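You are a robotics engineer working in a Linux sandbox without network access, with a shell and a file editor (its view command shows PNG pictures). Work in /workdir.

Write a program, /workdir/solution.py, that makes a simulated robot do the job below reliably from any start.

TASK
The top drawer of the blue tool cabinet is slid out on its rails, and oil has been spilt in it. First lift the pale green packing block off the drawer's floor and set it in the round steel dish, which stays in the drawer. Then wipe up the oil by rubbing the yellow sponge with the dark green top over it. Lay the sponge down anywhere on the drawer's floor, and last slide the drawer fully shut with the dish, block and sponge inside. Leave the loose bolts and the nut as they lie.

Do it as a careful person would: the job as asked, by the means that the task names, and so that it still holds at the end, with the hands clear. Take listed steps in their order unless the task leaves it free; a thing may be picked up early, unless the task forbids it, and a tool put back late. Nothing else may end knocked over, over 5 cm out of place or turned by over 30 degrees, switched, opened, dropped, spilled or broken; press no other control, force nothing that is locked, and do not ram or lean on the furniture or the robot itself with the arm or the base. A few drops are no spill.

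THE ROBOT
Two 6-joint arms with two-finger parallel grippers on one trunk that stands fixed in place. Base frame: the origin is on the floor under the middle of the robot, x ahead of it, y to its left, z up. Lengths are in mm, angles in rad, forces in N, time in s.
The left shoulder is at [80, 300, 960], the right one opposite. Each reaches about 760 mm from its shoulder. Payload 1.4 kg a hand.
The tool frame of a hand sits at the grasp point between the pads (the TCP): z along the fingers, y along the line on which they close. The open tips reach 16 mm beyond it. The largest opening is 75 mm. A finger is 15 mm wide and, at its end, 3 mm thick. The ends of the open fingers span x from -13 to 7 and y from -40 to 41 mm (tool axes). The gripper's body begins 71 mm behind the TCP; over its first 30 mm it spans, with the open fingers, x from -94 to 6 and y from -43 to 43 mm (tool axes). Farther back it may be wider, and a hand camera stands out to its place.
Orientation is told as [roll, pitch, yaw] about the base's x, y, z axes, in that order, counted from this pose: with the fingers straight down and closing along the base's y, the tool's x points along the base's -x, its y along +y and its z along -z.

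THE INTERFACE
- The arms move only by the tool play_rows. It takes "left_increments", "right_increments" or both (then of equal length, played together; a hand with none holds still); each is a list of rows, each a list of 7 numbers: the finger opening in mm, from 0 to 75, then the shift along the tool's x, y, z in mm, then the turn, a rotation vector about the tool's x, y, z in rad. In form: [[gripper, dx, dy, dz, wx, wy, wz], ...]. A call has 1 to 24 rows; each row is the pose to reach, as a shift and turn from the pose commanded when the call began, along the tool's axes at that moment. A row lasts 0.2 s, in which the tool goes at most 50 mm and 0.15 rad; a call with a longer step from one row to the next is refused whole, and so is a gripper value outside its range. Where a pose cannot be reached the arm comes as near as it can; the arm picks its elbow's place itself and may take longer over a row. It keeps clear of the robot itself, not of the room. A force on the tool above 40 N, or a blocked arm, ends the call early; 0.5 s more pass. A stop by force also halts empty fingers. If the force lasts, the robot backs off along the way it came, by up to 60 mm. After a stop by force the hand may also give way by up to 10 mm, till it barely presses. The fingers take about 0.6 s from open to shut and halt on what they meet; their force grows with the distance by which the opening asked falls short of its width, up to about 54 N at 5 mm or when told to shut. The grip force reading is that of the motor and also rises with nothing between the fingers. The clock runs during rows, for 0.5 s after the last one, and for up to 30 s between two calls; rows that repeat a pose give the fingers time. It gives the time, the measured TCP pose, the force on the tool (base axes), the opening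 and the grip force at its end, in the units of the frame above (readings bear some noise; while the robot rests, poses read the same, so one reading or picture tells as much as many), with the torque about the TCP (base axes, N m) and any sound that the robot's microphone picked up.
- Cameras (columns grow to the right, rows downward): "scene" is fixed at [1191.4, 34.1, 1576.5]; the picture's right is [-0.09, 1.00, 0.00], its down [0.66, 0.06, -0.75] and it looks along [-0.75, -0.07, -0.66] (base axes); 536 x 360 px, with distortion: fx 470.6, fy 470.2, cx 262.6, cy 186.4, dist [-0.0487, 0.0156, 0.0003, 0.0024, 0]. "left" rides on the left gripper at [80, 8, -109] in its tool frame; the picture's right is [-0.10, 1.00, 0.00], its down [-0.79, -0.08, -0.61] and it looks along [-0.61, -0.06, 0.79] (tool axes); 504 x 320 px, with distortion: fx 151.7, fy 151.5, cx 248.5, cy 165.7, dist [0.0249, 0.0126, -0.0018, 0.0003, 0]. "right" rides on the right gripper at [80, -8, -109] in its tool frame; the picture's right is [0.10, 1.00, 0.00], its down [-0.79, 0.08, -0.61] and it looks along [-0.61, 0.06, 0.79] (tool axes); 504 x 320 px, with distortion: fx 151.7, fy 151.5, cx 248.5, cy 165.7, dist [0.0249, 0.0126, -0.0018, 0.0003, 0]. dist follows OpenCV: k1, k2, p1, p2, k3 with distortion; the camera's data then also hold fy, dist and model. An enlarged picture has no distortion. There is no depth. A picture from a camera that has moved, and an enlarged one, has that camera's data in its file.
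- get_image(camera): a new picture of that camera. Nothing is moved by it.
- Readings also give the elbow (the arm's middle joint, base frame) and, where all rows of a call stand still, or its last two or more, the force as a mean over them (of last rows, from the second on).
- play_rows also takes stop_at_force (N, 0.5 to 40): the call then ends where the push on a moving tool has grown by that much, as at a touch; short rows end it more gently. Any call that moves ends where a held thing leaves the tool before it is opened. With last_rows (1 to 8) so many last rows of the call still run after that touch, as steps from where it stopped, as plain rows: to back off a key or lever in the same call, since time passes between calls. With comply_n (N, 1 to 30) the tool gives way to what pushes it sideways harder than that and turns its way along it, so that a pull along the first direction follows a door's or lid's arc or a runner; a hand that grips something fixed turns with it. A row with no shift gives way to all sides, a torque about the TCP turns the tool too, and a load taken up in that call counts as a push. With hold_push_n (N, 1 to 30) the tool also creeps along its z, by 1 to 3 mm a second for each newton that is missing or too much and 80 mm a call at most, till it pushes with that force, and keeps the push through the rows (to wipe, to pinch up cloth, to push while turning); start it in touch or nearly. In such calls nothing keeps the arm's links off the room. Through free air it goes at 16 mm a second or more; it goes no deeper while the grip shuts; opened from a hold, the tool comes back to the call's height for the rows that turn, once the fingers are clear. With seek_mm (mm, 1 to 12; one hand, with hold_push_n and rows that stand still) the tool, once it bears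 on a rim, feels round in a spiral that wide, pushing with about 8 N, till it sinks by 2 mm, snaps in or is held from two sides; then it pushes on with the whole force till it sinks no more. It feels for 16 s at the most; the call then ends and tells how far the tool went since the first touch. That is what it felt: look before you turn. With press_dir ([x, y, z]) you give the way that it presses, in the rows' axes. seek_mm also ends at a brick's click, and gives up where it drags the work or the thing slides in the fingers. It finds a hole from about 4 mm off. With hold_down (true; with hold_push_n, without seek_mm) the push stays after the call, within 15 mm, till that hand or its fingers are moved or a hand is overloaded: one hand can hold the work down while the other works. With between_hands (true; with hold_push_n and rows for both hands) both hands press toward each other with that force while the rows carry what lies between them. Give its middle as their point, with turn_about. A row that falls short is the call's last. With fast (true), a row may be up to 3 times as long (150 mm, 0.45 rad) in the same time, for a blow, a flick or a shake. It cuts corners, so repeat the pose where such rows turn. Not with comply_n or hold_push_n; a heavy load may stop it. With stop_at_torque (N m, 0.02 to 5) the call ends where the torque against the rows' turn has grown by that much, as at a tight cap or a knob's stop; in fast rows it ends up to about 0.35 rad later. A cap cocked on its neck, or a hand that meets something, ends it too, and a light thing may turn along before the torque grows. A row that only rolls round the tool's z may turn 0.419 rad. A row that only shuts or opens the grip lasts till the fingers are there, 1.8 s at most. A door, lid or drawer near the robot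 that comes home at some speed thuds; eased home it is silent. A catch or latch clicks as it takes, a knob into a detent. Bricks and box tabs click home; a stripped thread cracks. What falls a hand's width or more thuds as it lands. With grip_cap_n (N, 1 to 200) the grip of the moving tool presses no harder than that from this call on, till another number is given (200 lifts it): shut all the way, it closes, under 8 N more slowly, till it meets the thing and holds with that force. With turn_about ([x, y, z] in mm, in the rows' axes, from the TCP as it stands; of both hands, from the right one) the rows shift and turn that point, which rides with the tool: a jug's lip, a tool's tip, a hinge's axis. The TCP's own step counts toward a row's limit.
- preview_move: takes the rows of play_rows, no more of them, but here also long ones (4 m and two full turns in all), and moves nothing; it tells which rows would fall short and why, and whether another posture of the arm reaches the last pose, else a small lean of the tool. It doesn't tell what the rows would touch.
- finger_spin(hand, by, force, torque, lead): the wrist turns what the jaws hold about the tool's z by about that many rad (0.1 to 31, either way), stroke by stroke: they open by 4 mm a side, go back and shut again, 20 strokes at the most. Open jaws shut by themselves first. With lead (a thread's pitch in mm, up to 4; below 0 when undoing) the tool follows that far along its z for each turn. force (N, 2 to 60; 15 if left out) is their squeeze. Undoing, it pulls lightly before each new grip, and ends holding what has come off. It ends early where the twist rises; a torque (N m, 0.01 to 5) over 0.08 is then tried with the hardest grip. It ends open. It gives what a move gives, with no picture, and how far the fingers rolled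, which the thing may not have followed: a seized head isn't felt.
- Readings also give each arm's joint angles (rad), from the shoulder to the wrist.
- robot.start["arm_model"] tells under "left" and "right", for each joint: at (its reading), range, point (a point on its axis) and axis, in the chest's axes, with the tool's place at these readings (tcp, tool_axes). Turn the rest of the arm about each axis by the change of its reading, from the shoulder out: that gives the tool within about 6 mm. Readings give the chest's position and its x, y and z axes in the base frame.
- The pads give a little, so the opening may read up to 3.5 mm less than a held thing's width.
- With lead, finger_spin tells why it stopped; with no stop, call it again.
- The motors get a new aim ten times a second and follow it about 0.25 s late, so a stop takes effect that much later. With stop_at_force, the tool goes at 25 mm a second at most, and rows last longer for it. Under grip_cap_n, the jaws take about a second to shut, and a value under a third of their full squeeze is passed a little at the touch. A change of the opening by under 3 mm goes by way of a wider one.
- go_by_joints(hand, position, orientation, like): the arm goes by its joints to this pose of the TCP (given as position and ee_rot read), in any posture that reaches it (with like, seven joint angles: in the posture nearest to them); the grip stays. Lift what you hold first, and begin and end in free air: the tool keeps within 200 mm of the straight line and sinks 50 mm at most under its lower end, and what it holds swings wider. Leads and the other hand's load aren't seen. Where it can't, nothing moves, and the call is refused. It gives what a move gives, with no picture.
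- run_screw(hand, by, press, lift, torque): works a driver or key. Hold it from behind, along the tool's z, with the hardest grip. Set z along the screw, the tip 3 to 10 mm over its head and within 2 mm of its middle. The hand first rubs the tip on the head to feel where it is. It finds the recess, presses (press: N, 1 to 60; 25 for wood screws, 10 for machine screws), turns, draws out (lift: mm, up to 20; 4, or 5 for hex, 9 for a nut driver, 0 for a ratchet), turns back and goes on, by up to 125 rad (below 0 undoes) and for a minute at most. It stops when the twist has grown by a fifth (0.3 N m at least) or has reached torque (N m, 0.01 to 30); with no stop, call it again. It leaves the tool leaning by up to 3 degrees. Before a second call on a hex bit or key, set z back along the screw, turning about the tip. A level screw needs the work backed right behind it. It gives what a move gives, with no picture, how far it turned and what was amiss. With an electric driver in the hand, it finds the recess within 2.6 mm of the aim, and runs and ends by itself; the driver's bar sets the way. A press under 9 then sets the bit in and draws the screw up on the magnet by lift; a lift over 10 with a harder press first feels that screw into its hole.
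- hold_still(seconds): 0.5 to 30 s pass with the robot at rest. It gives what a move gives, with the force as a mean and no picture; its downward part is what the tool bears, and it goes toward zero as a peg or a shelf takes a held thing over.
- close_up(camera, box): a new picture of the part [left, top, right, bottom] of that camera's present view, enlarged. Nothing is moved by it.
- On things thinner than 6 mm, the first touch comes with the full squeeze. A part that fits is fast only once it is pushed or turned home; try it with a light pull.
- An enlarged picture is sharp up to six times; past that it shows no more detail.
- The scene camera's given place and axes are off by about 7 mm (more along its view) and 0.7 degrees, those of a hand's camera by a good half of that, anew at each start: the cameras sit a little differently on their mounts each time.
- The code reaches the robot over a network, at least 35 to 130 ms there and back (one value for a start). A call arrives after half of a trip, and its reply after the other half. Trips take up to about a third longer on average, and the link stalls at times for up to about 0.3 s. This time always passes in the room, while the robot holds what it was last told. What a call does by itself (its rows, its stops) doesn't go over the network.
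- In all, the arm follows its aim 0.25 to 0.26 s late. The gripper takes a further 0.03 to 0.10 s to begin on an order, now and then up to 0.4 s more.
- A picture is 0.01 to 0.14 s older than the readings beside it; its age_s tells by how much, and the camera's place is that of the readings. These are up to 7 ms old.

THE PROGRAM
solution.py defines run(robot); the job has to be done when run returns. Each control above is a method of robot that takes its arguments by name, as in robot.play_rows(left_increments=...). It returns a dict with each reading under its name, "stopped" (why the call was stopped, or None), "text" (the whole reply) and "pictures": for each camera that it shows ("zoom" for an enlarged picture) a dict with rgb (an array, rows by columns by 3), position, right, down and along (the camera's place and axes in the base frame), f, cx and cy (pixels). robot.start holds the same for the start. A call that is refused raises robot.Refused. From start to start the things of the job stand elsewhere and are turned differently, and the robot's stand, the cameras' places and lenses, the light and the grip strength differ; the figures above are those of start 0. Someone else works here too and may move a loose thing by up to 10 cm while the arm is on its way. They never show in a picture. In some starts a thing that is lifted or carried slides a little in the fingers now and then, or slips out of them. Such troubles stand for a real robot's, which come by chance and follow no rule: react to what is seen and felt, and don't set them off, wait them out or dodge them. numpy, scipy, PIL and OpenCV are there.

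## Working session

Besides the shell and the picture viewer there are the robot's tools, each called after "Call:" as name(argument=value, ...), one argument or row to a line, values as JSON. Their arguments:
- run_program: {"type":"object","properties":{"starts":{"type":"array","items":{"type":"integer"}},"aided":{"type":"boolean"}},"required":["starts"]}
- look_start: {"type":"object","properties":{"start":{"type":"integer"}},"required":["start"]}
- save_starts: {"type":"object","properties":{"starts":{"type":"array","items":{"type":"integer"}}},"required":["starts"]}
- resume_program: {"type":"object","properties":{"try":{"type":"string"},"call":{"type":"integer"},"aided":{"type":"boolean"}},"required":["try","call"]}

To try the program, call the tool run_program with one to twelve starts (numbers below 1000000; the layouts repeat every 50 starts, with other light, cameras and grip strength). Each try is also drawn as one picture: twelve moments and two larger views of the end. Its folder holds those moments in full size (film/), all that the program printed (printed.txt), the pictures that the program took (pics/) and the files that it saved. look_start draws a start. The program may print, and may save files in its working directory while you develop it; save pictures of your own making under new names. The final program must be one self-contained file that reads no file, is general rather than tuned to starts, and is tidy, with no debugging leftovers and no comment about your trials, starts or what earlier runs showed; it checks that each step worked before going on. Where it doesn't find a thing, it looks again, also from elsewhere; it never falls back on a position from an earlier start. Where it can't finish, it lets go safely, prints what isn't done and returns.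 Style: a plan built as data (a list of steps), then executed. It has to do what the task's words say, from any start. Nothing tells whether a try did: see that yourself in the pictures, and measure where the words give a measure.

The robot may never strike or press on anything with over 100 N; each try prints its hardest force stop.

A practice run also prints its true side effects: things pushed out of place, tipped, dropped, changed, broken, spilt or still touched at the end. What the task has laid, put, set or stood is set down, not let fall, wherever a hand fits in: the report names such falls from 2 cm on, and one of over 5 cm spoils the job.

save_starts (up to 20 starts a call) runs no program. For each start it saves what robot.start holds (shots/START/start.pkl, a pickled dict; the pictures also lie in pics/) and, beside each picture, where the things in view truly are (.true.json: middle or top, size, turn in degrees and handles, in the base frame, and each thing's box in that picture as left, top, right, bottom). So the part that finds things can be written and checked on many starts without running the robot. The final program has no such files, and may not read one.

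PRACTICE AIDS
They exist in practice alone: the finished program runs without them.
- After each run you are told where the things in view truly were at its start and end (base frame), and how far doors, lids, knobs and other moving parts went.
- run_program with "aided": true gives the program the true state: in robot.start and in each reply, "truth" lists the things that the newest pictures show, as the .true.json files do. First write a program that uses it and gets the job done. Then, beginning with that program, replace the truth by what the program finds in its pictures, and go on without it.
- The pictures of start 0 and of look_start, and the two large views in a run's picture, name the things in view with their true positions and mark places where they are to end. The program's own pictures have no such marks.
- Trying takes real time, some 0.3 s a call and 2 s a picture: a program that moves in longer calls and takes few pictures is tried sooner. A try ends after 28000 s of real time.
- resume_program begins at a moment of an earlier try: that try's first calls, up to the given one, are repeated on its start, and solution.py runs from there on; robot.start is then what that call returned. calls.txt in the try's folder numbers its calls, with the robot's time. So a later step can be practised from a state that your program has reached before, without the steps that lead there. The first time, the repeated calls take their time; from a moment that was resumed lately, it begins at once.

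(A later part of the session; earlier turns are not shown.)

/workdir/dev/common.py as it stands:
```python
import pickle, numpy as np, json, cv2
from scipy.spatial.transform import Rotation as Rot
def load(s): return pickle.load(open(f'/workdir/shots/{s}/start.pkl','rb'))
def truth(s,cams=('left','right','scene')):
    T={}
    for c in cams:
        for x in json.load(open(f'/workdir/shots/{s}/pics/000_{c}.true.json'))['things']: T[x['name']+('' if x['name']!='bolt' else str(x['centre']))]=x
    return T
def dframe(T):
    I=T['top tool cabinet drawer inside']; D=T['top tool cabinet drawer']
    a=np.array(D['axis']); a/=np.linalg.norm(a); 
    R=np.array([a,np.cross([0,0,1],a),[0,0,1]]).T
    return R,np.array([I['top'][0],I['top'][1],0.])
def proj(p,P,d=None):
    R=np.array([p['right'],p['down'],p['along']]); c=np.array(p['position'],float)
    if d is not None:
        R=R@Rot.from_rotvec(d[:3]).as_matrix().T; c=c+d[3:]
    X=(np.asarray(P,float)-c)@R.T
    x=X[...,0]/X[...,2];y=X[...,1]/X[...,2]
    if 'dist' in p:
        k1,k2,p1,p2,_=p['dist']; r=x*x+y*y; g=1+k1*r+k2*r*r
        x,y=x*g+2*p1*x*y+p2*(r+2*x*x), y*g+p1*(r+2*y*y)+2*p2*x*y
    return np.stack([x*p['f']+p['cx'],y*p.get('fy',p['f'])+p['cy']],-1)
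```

```bash
cd /workdir; cat dev/see.py; cat dev/mock.py | head -120
```

```text
def corners(low, high):
    return np.array([[x, y, z] for x in (low[0], high[0]) for y in (low[1], high[1]) for z in (low[2], high[2])], float)


def slab(length, width, radius, heights):
    """Corner points of a rounded rectangle at each of the heights."""
    angle = np.radians([[a + b for b in (0, 45, 90)] for a in (0, 90, 180, 270)])
    centre = np.array([[1, 1], [-1, 1], [-1, -1], [1, -1]]) * [length / 2 - radius, width / 2 - radius]
    flat = (centre[:, None] + radius * np.stack([np.cos(angle), np.sin(angle)], -1)).reshape(-1, 2)
    return np.vstack([np.c_[flat, np.full(len(flat), z)] for z in heights])


SHAPES = {"block": np.vstack([corners((-36, -20, 0), (36, 20, 0)), corners((-30, -14, 16), (30, 14, 16))])[::2],
          "top": slab(92, 62, 7, (25, 31)), "sponge": slab(92, 62, 7, (2, 31)), "standing": slab(92, 32, 5, (2, 61))}


def refine(residuals, guess, steps, sigmas, scale, rounds=8, expected=None):
    """Robust least squares, with a prior of the given widths round the guess."""
    x, prior = np.array(guess, float), 1 / np.square(sigmas)
    expected = x.copy() if expected is None else expected
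    for _ in range(rounds):
        error = residuals(x) / scale
        slope = np.stack([(residuals(x + h) - residuals(x - h)) / (2 * scale * h.sum()) for h in np.diag(steps)], 1)
        weight = 1 / (1 + error ** 2) ** 1.5 * min(1.0, 150 / len(error))
        x -= np.linalg.solve(slope.T @ (slope * weight[:, None]) + np.diag(prior),
                             slope.T @ (error * weight) + prior * (x - expected))
    return x


def blocked(eye, points, boxes):
    """Whether a box lies on the line from the eye to each point."""
    hit = np.zeros(np.broadcast(eye, points).shape[:-1], bool)
    way = points - eye + 1e-6
    for low, high in boxes:
        first, second = (low - eye) / way, (high - eye) / way
        hit |= np.maximum(np.minimum(first, second).max(-1), 0) < np.minimum(np.maximum(first, second).min(-1), 1)
    return hit


class View:
    """A picture freed of distortion and colour cast, with its camera."""

    def __init__(self, picture):
        rgb, self.f, self.centre = picture["rgb"], picture["f"], np.array([picture["cx"], picture["cy"]])
        self.axes = np.array([picture["right"], picture["down"], picture["along"]], float)
        self.position = np.array(picture["position"], float)
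        self.covered = np.zeros(rgb.shape[:2], np.uint8)
        if picture.get("dist") is not None:
            lens = np.array([[self.f, 0, self.centre[0]], [0, self.f, self.centre[1]], [0, 0, 1]])
            true_lens = lens.copy()
            true_lens[1, 1] = picture.get("fy", self.f)
            maps = cv2.initUndistortRectifyMap(true_lens, np.array(picture["dist"], float), None, lens, rgb.shape[1::-1], cv2.CV_32F)
            rgb = cv2.remap(rgb, *maps, cv2.INTER_LINEAR, borderMode=cv2.BORDER_REPLICATE)
            self.covered = cv2.remap(self.covered, *maps, cv2.INTER_NEAREST, borderValue=1)
        self.rgb = rgb
        colour = cv2.GaussianBlur(rgb.astype(np.float32), (0, 0), 0.7)
        self.light = colour.mean(2)
        grey = (self.light > 25) & (self.light < 230) & (np.ptp(colour, axis=2) < 0.22 * self.light)
        if grey.sum() > 500:
            colour /= np.median(colour[grey] / self.light[grey, None], 0)
        red, green, blue = np.moveaxis(np.log(colour + 8), 2, 0)
        self.green, self.blue = green - red, blue - green
        self.glare = cv2.dilate((colour.max(2) > 225).astype(np.uint8), np.ones((3, 3))) * (self.green < 0.085)

    def corrected(self, tilt, shift):
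        view = copy.copy(self)
        view.axes, view.position = self.axes @ turn(tilt).T, self.position + shift
        return view

    def depth(self, points):
        return (points - self.position) @ self.axes[2]

    def project(self, points):
        seen = (points - self.position) @ self.axes.T
        return seen[..., :2] / np.maximum(seen[..., 2:], 1) * self.f + self.centre

    def onto(self, pixels, height):
        way = (pixels - self.centre) / self.f @ self.axes[:2] + self.axes[2]
        return self.position + way * ((height - self.position[2]) / np.minimum(way[..., 2:], -1e-3))

    def sample(self, image, pixels, outside=0.0):
        grid = pixels.reshape(-1, pixels.shape[-2], 2).astype(np.float32)
        return cv2.remap(image, grid, None, cv2.INTER_LINEAR, borderValue=outside).reshape(pixels.shape[:-1])

    def cover(self, groups, margin):
        """Mark the outline of each group of balls as hidden."""
        ring = about_z(np.arange(8) * np.pi / 4)[:, :, 0] @ self.axes
        for balls in groups:
            points = (balls[:, None, :3] + ring * (balls[:, 3, None, None] + margin)).reshape(-1, 3)
            points = points[self.depth(points) > 15]
            if len(points) > 2:
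                cv2.fillConvexPoly(self.covered, cv2.convexHull(self.project(points).astype(np.int32)), 1)

    def shows(self, points, drawer, margin=4.0):
        """Whether each point is in the picture, behind neither the robot nor the furniture."""
        boxes = drawer.boxes()[:len(SLIDING) + 1] + np.array([[-margin], [margin]])
        pixels = self.project(points)
        inside = np.all((pixels > 2) & (pixels < np.array(self.light.shape[::-1]) - 3), -1)
        free = self.sample(self.covered, pixels) == 0
        return inside & free & ~blocked(drawer.local(self.position), drawer.local(points), boxes)

    def blueness(self):
        return np.where(self.blue > 0.02, np.clip((self.blue + self.green - 0.12) / 0.24, 0, 1), 0).astype(np.float32)


def paint_cabinet(view, drawer, slid=0.0):
    """How blue each pixel would be, with the drawer slid in that far."""
    inner, outer = 204 - slid, 219 - slid
    parts = [[(((-600, -338, 500), (-162, 338, 950)), 255), (((-600, -342, 933), (FACE, 342, 960)), 255),
              (((-600, -330, 960), (-164, 330, 960)), 0), (((-164, -342, 960), (FACE, 342, 969)), 255),
              (((-550, 330, 960), (FACE, 342, 969)), 255), (((-550, -342, 960), (FACE, -330, 969)), 255)],
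             [(((-162, -304, 790), (max(inner, -162), 304, 897)), 0)],
             [(((inner, -315, 789), (outer, 315, 931)), 255)], [(((outer, -298, 912), (HANDLE - slid, 298, 927)), 0)]]
    if drawer.local(view.position)[0] > -162:
        parts[0].insert(1, (((-162, -304, 790), (-162, 304, 933)), 0))
    nearest = int(np.searchsorted([-162, max(inner, -162), outer], drawer.local(view.position)[0]))
    rows, columns = view.light.shape
    canvas = np.zeros((3 * rows, 3 * columns), np.uint8)
    for index in [*range(nearest), *range(3, nearest, -1), nearest]:
        for box, value in parts[index]:
            outline = (view.project(drawer.world(corners(*box))) * 3 + 1) * 16
            cv2.fillConvexPoly(canvas, cv2.convexHull(outline.astype(np.int32)), value, cv2.LINE_8, 4)
    return cv2.resize(canvas, (columns, rows), interpolation=cv2.INTER_AREA).astype(np.float32) / 255


def find_drawer(view):
    """The open drawer, from the blue edges of its front and of the cabinet's top; None if they don't show."""
    blue, cell = view.blueness(), 6
    grid = np.stack(np.meshgrid(np.arange(-300, 1500, cell), np.arange(-1000, 1000, cell), indexing="ij"), -1)
    flat = {z: cv2.GaussianBlur(view.sample(blue, view.project(np.dstack([grid, np.full(grid.shape[:2], z)]))), (0, 0), 1)
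            for z in (930, 968)}
    across, back = np.arange(-300, 301, 30), np.arange(-200, -450, -30)
    marks = ([(211, v, 930, 1) for v in across] + [(243, v, 930, -1) for v in across[::2]]
             + [(-158, v, 968, 1) for v in across] + [(-195, v, 968, -1) for v in across[::2]]
             + [(u, v, 968, 1) for u in back for v in (-336, 336)] + [(u, v, 968, -0.5) for u in back for v in (-305, 305)]
             + [(211, v, 930, w) for v, w in ((-308, 2), (308, 2), (-345, -2), (345, -2))])
    marks, best = np.array(marks, float), (0, None)
    for heading in np.radians(np.arange(90, 270, 2)):
        shifts = np.rint((marks[:, :3] @ about_z(heading).T)[:, :2] / cell).astype(int)
        score = sum(w * flat[int(z)][110 + i:190 + i, 105 + j:230 + j] for (i, j), (_, _, z, w) in zip(shifts, marks))
        if score.max() > best[0]:
            i, j = np.unravel_index(score.argmax(), score.shape)
            best = (score.max(), [*grid[110 + i, 105 + j], heading])
    if best[1] is None:
        return None
    guess = x = np.r_[best[1], 0, 0, 0]

    def painted(x, blur):
        return cv2.GaussianBlur(paint_cabinet(view.corrected([x[3], x[4], 0], x[5] * UP), Drawer(*x[:3])), (0, 0), blur)

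    for blur in (4.0, 2.0, 1.2):
        edges = (np.abs(painted(x, blur) - 0.5) < 0.47) & (view.covered == 0)
        if edges.sum() < 500:
            return None
        seen = cv2.GaussianBlur(blue, (0, 0), blur)[edges]
        x = refine(lambda x: painted(x, blur)[edges] - seen, x, [1.5, 1.5, 0.004, 0.002, 0.002, 1.5],
                   [50, 50, 0.1, 0.008, 0.008, 6], 0.2, 5, guess)
    near = (np.abs(painted(x, 4.0) - 0.5) < 0.48) & (view.covered == 0)
    if not np.corrcoef(painted(x, 1.0)[near], blue[near])[0, 1] > 0.55:
        return None
    return Drawer(*x[:3]), np.array([x[3], x[4], 0]), x[5] * UP


def find_slide(view, drawer):
    """How far the drawer has slid in; where the picture leaves that open, as near as may be to what was known."""
    blue, free = view.blueness(), (view.covered == 0) & (paint_cabinet(view, drawer, TRAVEL) == 0)

    def misfit(slid):
        return np.square(paint_cabinet(view, drawer, slid) - blue)[free].sum() + 0.05 * abs(slid - drawer.slid)

    rough = min(np.linspace(0, TRAVEL, 51), key=misfit)
    return min(np.clip(rough + np.arange(-6, 7), 0, TRAVEL), key=misfit)


class Sighting:
    """Where a thing lies, and the height error of the hand whose camera saw it."""

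    def __init__(self, size, x, y, yaw, rise=0.0):
        self.size, self.centre, self.axes, self.rise = size, np.array([x, y, FLOOR]), about_z(yaw), rise

    def world(self, points):
        return points @ self.axes.T + self.centre


def patches(mask):
    _, labels, stats, _ = cv2.connectedComponentsWithStats(cv2.morphologyEx(mask.astype(np.uint8), cv2.MORPH_OPEN, np.ones((3, 3))))
    return [labels == index for index in 1 + np.argsort(-stats[1:, 4])[:8] if stats[index, 4] > 40]


def convex(patch):
    return cv2.fillConvexPoly(np.zeros(patch.shape), cv2.convexHull(cv2.findNonZero(patch.astype(np.uint8))), 1) > 0


def candidates(view, name):
    """Patches of the picture with a thing's colours, each with a shape that it may show and the trust in that."""
    tint = view.blue + 0.61 * view.green
    smooth = cv2.GaussianBlur(np.where(view.green > 0.07, tint, 0), (0, 0), 1.5)
    least = 0.085 if name == "block" else np.clip(9 / (view.light + 8), 0.1, 0.15)
    green = (view.blue < -0.15 * view.green) & (view.light > 14) & (view.green > least)
    for patch in [*patches(green & (smooth > -0.008 if name == "block" else smooth < 0.008)), *map(convex, patches(green))]:
        depth, hue = np.median(view.green[patch & green]), np.median(tint[patch & green])
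        if depth < 0.28 and hue > -0.005 if name == "block" else hue < -0.02:
            yield patch, "block" if name == "block" else "top", 1.0
    if name == "sponge":
        yellow = (view.blue < -0.3) & (view.green > -0.45) & (view.light > 14)
        body = cv2.morphologyEx((yellow | green | (view.light > 190)).astype(np.uint8), cv2.MORPH_CLOSE, np.ones((3, 3)))
        for patch in patches(body):
            if (yellow | green & (tint < -0.02))[patch].mean() > 0.15:
                yield from ((patch, shape, 0.92) for shape in ("sponge", "standing"))


def fit_shape(view, drawer, patch, shape, base, tcp, dazzled):
    """How well a shape's outline can be laid on a patch, and its pose; with a hand's TCP, that hand's error is fitted too."""
    pivot, level = view.position if tcp is None else tcp, FLOOR + base + shape[:, 2].mean()
    edge = max(cv2.findContours(patch.astype(np.uint8), cv2.RETR_EXTERNAL, cv2.CHAIN_APPROX_NONE)[0], key=len)[:, 0]
    filling = np.maximum(cv2.fillPoly(np.zeros(patch.shape, np.float32), [edge], 1), np.float32(0.8) * dazzled)
    middle, edge = view.onto(np.argwhere(patch).mean(0)[::-1], level), edge[::len(edge) // 150 + 1].astype(float)
    edge = edge[view.shows(view.onto(edge, level), drawer) & (view.sample(dazzled, edge) == 0)]
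    if len(edge) < 15:
        return 0.0, None
    size = view.depth(middle) / view.f

    def placed(points, x):
        return (points @ about_z(x[2]).T + [x[0], x[1], FLOOR + base - x[5]] - pivot) @ turn([x[3], x[4], 0]) + pivot

    def outside(x):
        hull = cv2.convexHull(view.project(placed(shape, x)).astype(np.float32))[:, 0].astype(float)
        normal = (np.roll(hull, -1, 0) - hull)[:, ::-1] * [1, -1]
        normal /= np.linalg.norm(normal, axis=1, keepdims=True)
        return (edge @ normal.T - (hull * normal).sum(1)).max(1) * size

    def match(x):
        top = placed(choices(np.linspace(-0.85, 0.85, 9), np.linspace(-0.7, 0.7, 5), [1.0]) * shape.max(0), x)
        shown = view.shows(top, drawer, 0)
        filled = view.sample(filling, view.project(top))[shown].mean() if shown.mean() > 0.3 else 0.0
        return filled * np.mean(1 / (1 + (outside(x) / (3 * scale)) ** 2))

    steps, scale = [0.3, 0.3, 0.005, 0.003, 0.003, 0.3], max(1.0, 0.8 * size)
    sigmas = [300, 300, 3] + ([1e-6] * 3 if tcp is None else [0.035, 0.035, 5])
    starts = [np.r_[refine(lambda x: outside(np.r_[x, 0, 0, 0]), [*middle[:2], yaw], steps[:3], sigmas[:3], 6.0, 5), 0, 0, 0]
              for yaw in np.arange(4) * np.pi / 4]
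    starts.sort(key=lambda x: np.abs(outside(x)).mean())
    x = max((refine(outside, guess, steps, sigmas, scale, 10) for guess in starts[:2]), key=match)
    return match(x), x[[0, 1, 2, 5]]


def find_thing(view, drawer, name, tcp=None, base=0.0, near=None):
    """The block or the sponge, whichever way up that lies; None if no patch fits."""
    best, glare = (0.55 if name == "block" else 0.66, None), cv2.dilate(view.glare, np.ones((3, 3)))
    for patch, shape, trust in candidates(view, name):
        middle = view.onto(np.argwhere(patch).mean(0)[::-1], FLOOR + base + SHAPES[shape][:, 2].mean())
        u, v, _ = drawer.local(middle)
        placed = FACE - 30 < u < FRONT + 30 and abs(v) < SIDE + 30 and (near is None or np.linalg.norm(middle - near) < 140)
        if placed and trust > best[0]:
            match, pose = fit_shape(view, drawer, patch, SHAPES[shape], base, tcp, glare * (shape in ("block", "top")))
            if trust * match > best[0]:
                best = (trust * match, Sighting(SIZES[name][[0, 2, 1]] if shape == "standing" else SIZES[name], *pose))
    return best[1]


def find_dish(view, drawer, near=None, reach=130):
    """The middle of the dish, from the round edge of its rim; None if no such edge stands out."""
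    shade = np.log(cv2.GaussianBlur(view.light, (0, 0), 1) + 25)
    spokes = about_z(np.arange(60) * np.pi / 30)[:, :, 0]

    def score(centres, width):
        rim = centres[:, None] + (DISH_RADIUS - 1) * spokes + DISH_HEIGHT * UP
        shown = view.shows(rim, drawer)
        ring = np.array([view.sample(shade, view.project(rim + k * width * spokes)) for k in (-1, 0, 1)])
        slide = width * np.cross(UP, spokes)
        along = np.abs(view.sample(shade, view.project(rim + slide)) - view.sample(shade, view.project(rim - slide)))
        edge = np.clip((np.abs(np.diff(ring, axis=0)).sum(0) - along) / 0.25, 0, 1)
        return (edge * shown).sum(1) / np.maximum(shown.sum(1), 30)

    def mesh(us, vs):
        return np.stack(np.meshgrid(us, vs, [0.0]), -1).reshape(-1, 3)

    centres = drawer.world(mesh(np.arange(FACE + 50, FRONT - 55, 4), np.arange(55 - SIDE, SIDE - 55, 4)) + FLOOR * UP)
    if near is not None:
        centres = centres[np.linalg.norm(centres - near, axis=1) < reach]
    centres = centres[score(centres, 5).argmax()] + mesh(np.arange(-5, 6), np.arange(-5, 6))
    scores = score(centres, 4)
    return centres[scores.argmax()] if scores.max() > 0.55 else None


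def find_tips(view, apex):
    """How far (along the picture's right and down) the wedge of the shut fingers shows from its due place."""
    across, down = np.meshgrid(np.arange(-28, 28.1, 0.5), np.arange(-36, 36.1, 0.5))
    shade = view.sample(np.log(view.light + 25), view.project(apex) + np.dstack([across, down]) * view.f / view.depth(apex))
    outside = np.maximum(np.abs(across) - np.interp(down, [0, 15, 20], [2, 6.5, 10]), -down)
    band = (np.abs(outside) < 2.5) & (down < 20)
    outer, inner = band & (outside > 0), band & (outside < 0)
    score = cv2.filter2D(shade, -1, outer / outer.sum() - inner / inner.sum()) * (np.hypot(across, down) < 14)
    return np.array([across.flat[score.argmax()], down.flat[score.argmax()]]) if score.max() > 0.25 else None


class FloorMap:
    """The drawer's floor from above: which cells show, and which stand out as yellowish or bright."""

    CELL = 2.0

    def __init__(self, view, drawer, solids):
        u, v = np.meshgrid(np.arange(FACE - TRAVEL, FRONT, self.CELL), np.arange(-SIDE, SIDE, self.CELL))
        self.cells = np.dstack([u, v, np.full(u.shape, FLOOR)])
        points = drawer.world(self.cells - [drawer.slid, 0, 0])
        self.open, pixels = view.shows(points, drawer, 8), view.project(points)
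        view = copy.copy(view)
        view.covered = view.covered.copy()
        view.cover([np.c_[solid, np.zeros(len(solid))] for solid in solids], 9)
        self.shown = self.open & (view.sample(view.covered, pixels) == 0)

        def relief(image):
            flat = view.sample(image, pixels)
            flat = np.where(self.shown, flat - np.median(flat[self.shown]), 0)
            ground = cv2.medianBlur(np.clip(127 * flat + 127.5, 0, 255).astype(np.uint8), 81) / 127 - 1
            return cv2.GaussianBlur(flat - ground, (0, 0), 1.3) * self.shown

        bright = relief(np.log(view.light + 8))
        self.yellow, self.bright = (relief(view.blue) < -0.04) & (bright > -0.3), bright > 0.3
        self.marks = cv2.morphologyEx((self.yellow | self.bright).astype(np.uint8), cv2.MORPH_CLOSE, np.ones((3, 3)))
        self.free, self.parts = self.depth(self.open), []

    def depth(self, mask):
        return cv2.distanceTransform(np.pad(mask.astype(np.uint8), 1), cv2.DIST_L2, 5)[1:-1, 1:-1] * self.CELL

    def points(self, mask, drawer):
        return drawer.world(self.cells[mask] - [drawer.slid, 0, 0])

    def spill(self):
        """The cells of the broadest patch, if it is broad enough for a spill."""
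        depth = self.depth(self.marks)
        labels = cv2.connectedComponents(cv2.morphologyEx(self.marks, cv2.MORPH_OPEN, np.ones((5, 5))))[1]
        return labels == labels.flat[depth.argmax()] if depth.max() > 16 else None

    def near(self, mask, distance):
        return ndimage.distance_transform_edt(~mask) * self.CELL <= distance

    def along(self, way, drawer):
        """The cells under the corners and the legs of a way."""
        bends = (drawer.local(way) + [drawer.slid, 0, 0] - self.cells[0, 0])[:, :2] / self.CELL
        return cv2.polylines(np.zeros(self.marks.shape, np.uint8), [bends.astype(np.int32)], False, 1) > 0

    def traces(self, zone):
        """The cells of a zone that are oily."""
        return (cv2.morphologyEx(self.marks, cv2.MORPH_OPEN, np.ones((5, 5))) > 0) & zone

    def sort_out(self, zone):
        """Tell the bolts and the nut, bright specks away from where oil may be, from the free floor."""
        _, labels, stats, _ = cv2.connectedComponentsWithStats((self.bright & ~self.near(zone, 5)).astype(np.uint8))
        self.parts = [labels == index for index in 1 + np.flatnonzero(stats[1:, 4] > 25)]

    def posts(self, drawer):
        circles = [cv2.minEnclosingCircle(self.points(part, drawer)[:, :2].astype(np.float32)) for part in self.parts]
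        return [(x, y, radius, 12.0) for (x, y), radius in circles if radius < 45]

    def room(self, points, drawer):
        """How far round each point the floor was in view."""
        column, row, _ = np.moveaxis((drawer.local(points) + [drawer.slid, 0, 0] - self.cells[0, 0]) / self.CELL, -1, 0)
        return ndimage.map_coordinates(self.free, [row, column], order=1)
"""Smoke test of ../solution.py on a kinematic stand-in: python mock.py START [slide] [stand]"""
from common import *
import sys,os,time,copy
from scipy.spatial.transform import Rotation as Ro
s=int(sys.argv[1]); os.makedirs(f'/tmp/mock{s}',exist_ok=True); os.chdir(f'/tmp/mock{s}')
src=open('/workdir/solution.py').read(); cut=src.find('\nimport pickle, time'); cut=len(src) if cut<0 else cut
G={}; exec(src[:cut],G); S=load(s); T=truth(s); Rd,o=dframe(T); D=G['Drawer'](o[0],o[1],np.arctan2(Rd[1,0],Rd[0,0])); UP=G['UP']
sp=T['sponge'];C=np.array(sp['corners']);e=max([C[1]-C[0],C[2]-C[1]],key=lambda x:np.linalg.norm(x[:2])); b=T['packing block']
W={'block':[np.array([*b['centre'][:2],795.]),np.radians(b['yaw']),G['SIZES']['block']],'sponge':[np.array([*sp['centre'][:2],795.]),np.arctan2(e[1],e[0]),G['SIZES']['sponge']]}
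if 'stand' in sys.argv: W['sponge'][2]=W['sponge'][2][[0,2,1]]
dish=np.array([*T['steel parts dish']['centre'][:2],795.]); st=dict(slid=25. if 'slide' in sys.argv else 0.,wiped=0)
G['find_thing']=lambda v,d,n,*a,**k: G['Sighting'](W[n][2],*W[n][0][:2],W[n][1])
G['find_dish']=lambda *a,**k: dish.copy()
G['find_slide']=lambda *a: st['slid']
_tr=G['FloorMap'].traces; G['FloorMap'].traces=lambda f,z: _tr(f,z)&(st['wiped']<3)
_fi=G['FloorMap'].__init__
def fi(f,v,d,so): _fi(f,V0[0] if V0 else (V0.append(v) or v),d,[]); f.shown=f.shown|True
V0=[]; G['FloorMap'].__init__=fi
exec(src[cut:],G)
class Robot:
    class Refused(Exception): pass
    def __init__(r): r.start=S; r.P={h:list(G['tool_pose'](S,h)) for h in('left','right')}; r.w={'left':75.,'right':75.}; r.held=None; r.n=0
    def get_image(r,camera): return {'pictures':{camera:S['pictures'][camera]}}
    def play_rows(r,**k):
        h='left' if 'left_increments' in k else 'right'; rows=np.array(k[h+'_increments']); p,R=r.P[h]; r.n+=1
        assert 1<=len(rows)<=24 and np.isfinite(rows).all() and 0<=rows[:,0].min() and rows[:,0].max()<=75
        steps=np.diff(np.vstack([np.zeros(7),rows]),axis=0); assert np.linalg.norm(steps[:,1:4],axis=1).max()<=50*(3 if k.get('fast') else 1)
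        q,Q=p+R@rows[-1,1:4],R@Ro.from_rotvec(rows[-1,4:]).as_matrix(); tip=G['tip_depth'](Q,r.w[h]); near=min(W,key=lambda n:np.linalg.norm((W[n][0]-p)[:2])); on=np.linalg.norm((W[near][0]-p)[:2])<45
        if 'hold_push_n' in k:
            top=on and not r.held and r.w[h]<40; q[2]=795+tip+((W[near][2][2]-(10 if near=='sponge' else 0)) if top else 5)
            if top: W[near][0]=W[near][0]+(q-p)*[1,1,0]; W[near][2]=G['SIZES'][near]
            if near=='sponge' and np.linalg.norm(D.local(q)[:2]-[87,0])<70: st['wiped']+=1
        l=D.local(q)
        if r.w[h]==0 and abs(l[2]-915)<25 and abs(l[1])<300:
            if D.local(p)[0]>225-st['slid']: 
                st['slid']=min(375,max(st['slid'],268-l[0])); q=D.world([max(l[0],268-375),l[1],l[2]])
            elif l[0]>190: st['slid']=0.
        if r.held and r.held[0]==h:
            n=r.held[1]; W[n][0]=(q+Q@R.T@(W[n][0]+r.held[2]*UP-p)); r.held[2]=W[n][0][2]-795; W[n][0][2]=795; M=Q@R.T; W[n][1]+=np.arctan2(M[1,0],M[0,0])
        if rows[-1,0]==0 and k.get('grip_cap_n',200)<100 and on: r.held=[h,near,0.]
        if rows[-1,0]>0 and r.held and r.held[0]==h: r.held=None
        r.w[h]=(38.6 if r.held[1]=='block' else 48.) if r.held and r.held[0]==h else rows[-1,0]; r.P[h]=[q,Q]
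        return {h+'_position':q,h+'_ee_rot':Ro.from_matrix(Q@G['DOWN'].T).as_euler('xyz'),h+'_force':[0,0,0],h+'_width':r.w[h],'stopped':None,'text':'','t':r.n}
t=time.time(); rb=Robot(); G['run'](rb); print(s,'calls',rb.n,f'{time.time()-t:.0f}s',st)
```

```bash
cd /workdir; grep -v -E "view [0-9]+|find |slid " /tmp/mock0/log.txt | cut -c1-140 | head -60
```

```text
[1]    play l 8   [-26, -387, 141] err [0, 0, 0] w 75.0 F [0, 0, 0] 
[2]    play l 7   [-52, -456, 236] err [0, 0, 0] w 75.0 F [0, 0, 0] 
[3]    play l 13   [-197, -381, 433] err [0, 0, 0] w 0.0 F [0, 0, 0] 
[4]    play l 4   [-196, -381, 506] err [0, 0, 0] w 0.0 F [0, 0, 0] 
[5]    play l 7   [-178, -391, 363] err [0, 0, 0] w 0.0 F [0, 0, 0] 
[6]    play l 9   [-52, -456, 236] err [0, 0, 0] w 75.0 F [0, 0, 0] 
[6]  mount left [0.0, 0.0, 0.0]
[7]    play r 8   [398, 38, 140] err [0, 0, 0] w 75.0 F [0, 0, 0] 
[8]    play r 7   [467, 61, 235] err [0, 0, 0] w 75.0 F [0, 0, 0] 
[9]    play r 13   [387, 210, 426] err [0, 0, 0] w 0.0 F [0, 0, 0] 
[10]    play r 4   [386, 211, 499] err [0, 0, 0] w 0.0 F [0, 0, 0] 
[11]    play r 7   [398, 190, 357] err [0, 0, 0] w 0.0 F [0, 0, 0] 
[12]    play r 9   [467, 61, 235] err [0, 0, 0] w 75.0 F [0, 0, 0] 
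[12]  mount right [0.0, 0.0, 0.0]
[12] plan_pull 0.3s [141, -5, 125] tilt 2 roll -1 ease 15.0
[14]    play r 30   [141, -5, 175] err [0, 0, 0] w 0.0 F [0, 0, 0] 
[15]    play r 10   [141, -5, 125] err [0, 0, 0] w 0.0 F [0, 0, 0] 
[17]    play r 26   [216, -5, 125] err [0, 0, 0] w 0.0 F [0, 0, 0] 
[18]    play r 7   [176, -5, 125] err [0, 0, 0] w 0.0 F [0, 0, 0] 
[19]    play r 8   [176, -5, 175] err [0, 0, 0] w 0.0 F [0, 0, 0] 
[21]    play r 30   [467, 63, 235] err [0, 0, 0] w 0.0 F [0, 0, 0] 
[21]  oil 3452 ([51, -292], [191, -164]) [[153, -71, 41], [-41, 191, 7]]
[21] grasps block 5.0s 380
[21] hold 0.2s left [5, 0, 18] tilt 37 roll 0 ease -39.4
[21] route 1.9s [[143, -46], [123, -16], [93, -16], [53, -36]]
[21] drag 3.1s left [-3, 4, 32] tilt 35 roll -7 ease 2.6
[21]   goals [[128, -17], [98, -17], [58, -37]]
[21] PRINT Trying to set the packing block in the dish: no hand has room at the block
[21]  oil 4967 ([51, -292], [191, 18]) [[153, -71, 41], [-41, 191, 7]]
[21] grasps block 4.6s 380
[21] hold 0.2s left [5, 0, 18] tilt 37 roll 0 ease -39.4
[21] route 2.0s [[143, -46], [143, -16], [163, 24], [153, 54], [123, 74], [93, 74], [43, 44], [13, 14], [3, -6], [3, -36]]
[21] drag 3.9s left [12, 6, 32] tilt 38 roll -4 ease 2.7
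[21]   goals [[138, -28], [155, 7]]
[21] PRINT Trying to set the packing block in the dish: no hand has room at the block
[21]  oil 5623 ([45, -292], [191, 108]) [[153, -71, 41], [-41, 191, 7]]
[21] grasps block 5.3s 380
[21] hold 0.2s left [5, 0, 18] tilt 37 roll 0 ease -39.4
[21] route 2.9s [[143, -46], [123, -46], [103, -36], [83, -46], [63, -76], [23, -76], [13, -66]]
[21] drag 4.3s left [-3, 3, 32] tilt 34 roll -8 ease 2.5
[21]   goals [[127, -46], [107, -36], [87, -46], [67, -76], [27, -76], [17, -66]]
[21] PRINT Trying to set the packing block in the dish: no hand has room at the block
[21]  oil 5653 ([45, -292], [191, 108]) [[157, -74, 40], [-41, 191, 7]]
[21] grasps block 5.5s 380
[21] hold 0.2s left [5, 0, 18] tilt 37 roll 0 ease -39.4
[21] route 2.7s [[143, -46], [113, -46], [63, -76], [23, -76], [13, -66]]
[21] drag 4.0s left [-18, -3, 33] tilt 28 roll -11 ease 4.7
[21]   goals [[124, -31], [74, -61], [34, -61], [24, -51]]
[22]    play l 23   [121, -31, 84] err [0, 0, 0] w 45.0 F [0, 0, 0] 
[22]  register left [0.0, 0.0, 0.0] [0.0, 0.0, 0.0]
[23]    play l 6   [154, -31, 61] err [0, 0, 0] w 45.0 F [0, 0, 0] 
[24]    play l 3   [154, -31, 49] err [0, 0, 0] w 45.0 F [0, 0, 0] 
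[24]  register left [0.0, 0.0, 0.0] [0.0, 0.0, 0.0]
[25]    play l 6  {'grip_cap_n': 200} [154, -31, 49] err [0, 0, 0] w 0.0 F [0, 0, 0] 
[26]    play l 3   [154, -31, 38] err [0, 0, 0] w 0.0 F [0, 0, 0] 
[27]    play l 7 push  [154, -31, 34] err [0, 0, -4] w 0.0 F [0, 0, 0] 
[28]    play l 6 push  [154, -31, 34] err [0, 0, 0] w 0.0 F [0, 0, 0] 
[29]    play l 5 push  [134, -31, 34] err [0, 0, 0] w 0.0 F [0, 0, 0] 
[30]    play l 3 push  [124, -31, 34] err [0, 0, 0] w 0.0 F [0, 0, 0] 
[31]    play l 5 push  [107, -42, 34] err [0, 0, 0] w 0.0 F [0, 0, 0] 
```

Call:
run_program(
  starts=[0,39,26,10],
)

```text
start 0: the program ran to its end; ended at 722 s after 416 calls; force stops 0; side effects: none; picture: runs/033_start0/film.png
truly, at the start (base frame, mm): packing block middle [425.0, -60.0, 803.0], turned 86.0 degrees; steel parts dish middle [367.0, 74.0, 816.0], turned 47.0 degrees; sponge middle [636.0, -144.0, 811.0]; top tool cabinet drawer inside top [577.0, -3.0, 795.0], turned -45.0 degrees; top tool cabinet drawer middle [506.0, -74.0, 838.0], slid to 375.0 (shut 0.0, open 375.0); index card middle [658.0, 304.0, 961.0], turned -45.0 degrees; rubber stamp middle [707.0, 467.0, 997.0], turned -45.0 degrees
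truly, at the end (base frame, mm): packing block middle [638.0, 334.0, 817.0], turned 66.0 degrees; steel parts dish middle [632.0, 339.0, 816.0], turned 47.0 degrees; sponge middle [768.0, 344.0, 811.0]; top tool cabinet drawer middle [771.0, 191.0, 838.0], slid to -0.0 (shut 0.0, open 375.0); index card middle [658.0, 304.0, 961.0], turned -45.0 degrees; rubber stamp middle [707.0, 467.0, 997.0], turned -45.0 degrees
truly, parts that move: top tool cabinet drawer slides from 0 (shut) to 375 (open) mm: 375 at the start, -0 to 375 on the way, -0 at the end
Trying to wipe up the oil and lay the sponge down: the right arm stopped: stopped in row 5 (right hand): the arm was blocked; the commanded pose is now the measured one
The job is done.

start 39: the program ran to its end; ended at 604 s after 333 calls; force stops 0; side effects: none; picture: runs/033_start39/film.png
truly, at the start (base frame, mm): packing block middle [436.0, -53.0, 803.0], turned 15.0 degrees; steel parts dish middle [387.0, 120.0, 816.0], turned 34.0 degrees; sponge middle [636.0, -231.0, 811.0]; top tool cabinet drawer inside top [577.0, -3.0, 795.0], turned -45.0 degrees; top tool cabinet drawer middle [506.0, -74.0, 838.0], slid to 375.0 (shut 0.0, open 375.0); index card middle [658.0, 304.0, 961.0], turned -45.0 degrees; rubber stamp middle [707.0, 467.0, 997.0], turned -45.0 degrees
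truly, at the end (base frame, mm): packing block middle [656.0, 385.0, 817.0], turned 25.0 degrees; steel parts dish middle [652.0, 385.0, 816.0], turned 34.0 degrees; sponge middle [780.0, 291.0, 811.0]; top tool cabinet drawer middle [771.0, 191.0, 838.0], slid to 0.0 (shut 0.0, open 375.0); index card middle [658.0, 304.0, 961.0], turned -45.0 degrees; rubber stamp middle [707.0, 467.0, 997.0], turned -45.0 degrees
truly, parts that move: top tool cabinet drawer slides from 0 (shut) to 375 (open) mm: 375 at the start, 0 to 375 on the way, 0 at the end
The job is done.

start 26: the program ran to its end; ended at 841 s after 453 calls; force stops 0; side effects: none; picture: runs/033_start26/film.png
truly, at the start (base frame, mm): packing block middle [502.0, 79.0, 803.0], turned -9.0 degrees; steel parts dish middle [651.0, 149.0, 816.0], turned 37.0 degrees; sponge middle [380.0, -217.0, 811.0]; top tool cabinet drawer inside top [563.0, -82.0, 795.0], turned -135.0 degrees; top tool cabinet drawer middle [492.0, -11.0, 838.0], slid to 375.0 (shut 0.0, open 375.0); bolt middle [454.0, -278.0, 803.0], turned -106.0 degrees; nut middle [573.0, -161.0, 799.0], turned -115.0 degrees; bolt middle [680.0, -73.0, 803.0], turned -131.0 degrees; plastic cup middle [735.0, -311.0, 1010.0], turned -135.0 degrees; second tool cabinet drawer middle [757.0, -276.0, 687.0], slid to 0.0 (shut 0.0, open 375.0)
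truly, at the end (base frame, mm): packing block middle [910.0, -121.0, 817.0], turned 24.0 degrees; steel parts dish middle [916.0, -116.0, 816.0], turned 37.0 degrees; top tool cabinet drawer middle [757.0, -276.0, 838.0], slid to -0.0 (shut 0.0, open 375.0)
truly, parts that move: top tool cabinet drawer slides from 0 (shut) to 375 (open) mm: 375 at the start, 0 to 375 on the way, -0 at the end; second tool cabinet drawer slides from 0 (shut) to 375 (open) mm: 0 at the start, 0 to 0 on the way, 0 at the end; third tool cabinet drawer slides from 0 (shut) to 375 (open) mm: 0 at the start, 0 to 0 on the way, 0 at the end
Trying to set the packing block in the dish: the fingers missed the block
Trying to set the packing block in the dish: the fingers missed the block
Trying to set the packing block in the dish: the fingers missed the block
The job is done.

start 10: the program ran to its end; ended at 503 s after 281 calls; force stops 0; side effects: none; picture: runs/033_start10/film.png
truly, at the start (base frame, mm): packing block middle [459.0, 170.0, 803.0], turned -177.0 degrees; steel parts dish middle [520.0, 315.0, 816.0], turned 125.0 degrees; sponge middle [531.0, -149.0, 811.0]; top tool cabinet drawer inside top [606.0, 90.0, 795.0], turned -90.0 degrees; top tool cabinet drawer middle [505.0, 90.0, 838.0], slid to 375.0 (shut 0.0, open 375.0); bolt middle [682.0, 180.0, 803.0], turned -86.0 degrees; nut middle [669.0, 41.0, 799.0], turned -70.0 degrees; bolt middle [667.0, -125.0, 803.0], turned -61.0 degrees; index card middle [880.0, 250.0, 961.0], turned -90.0 degrees
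truly, at the end (base frame, mm): sponge middle [991.0, -14.0, 811.0]; top tool cabinet drawer middle [880.0, 90.0, 838.0], slid to 0.0 (shut 0.0, open 375.0)
truly, parts that move: top tool cabinet drawer slides from 0 (shut) to 375 (open) mm: 375 at the start, -0 to 375 on the way, 0 at the end
The job is done.
```

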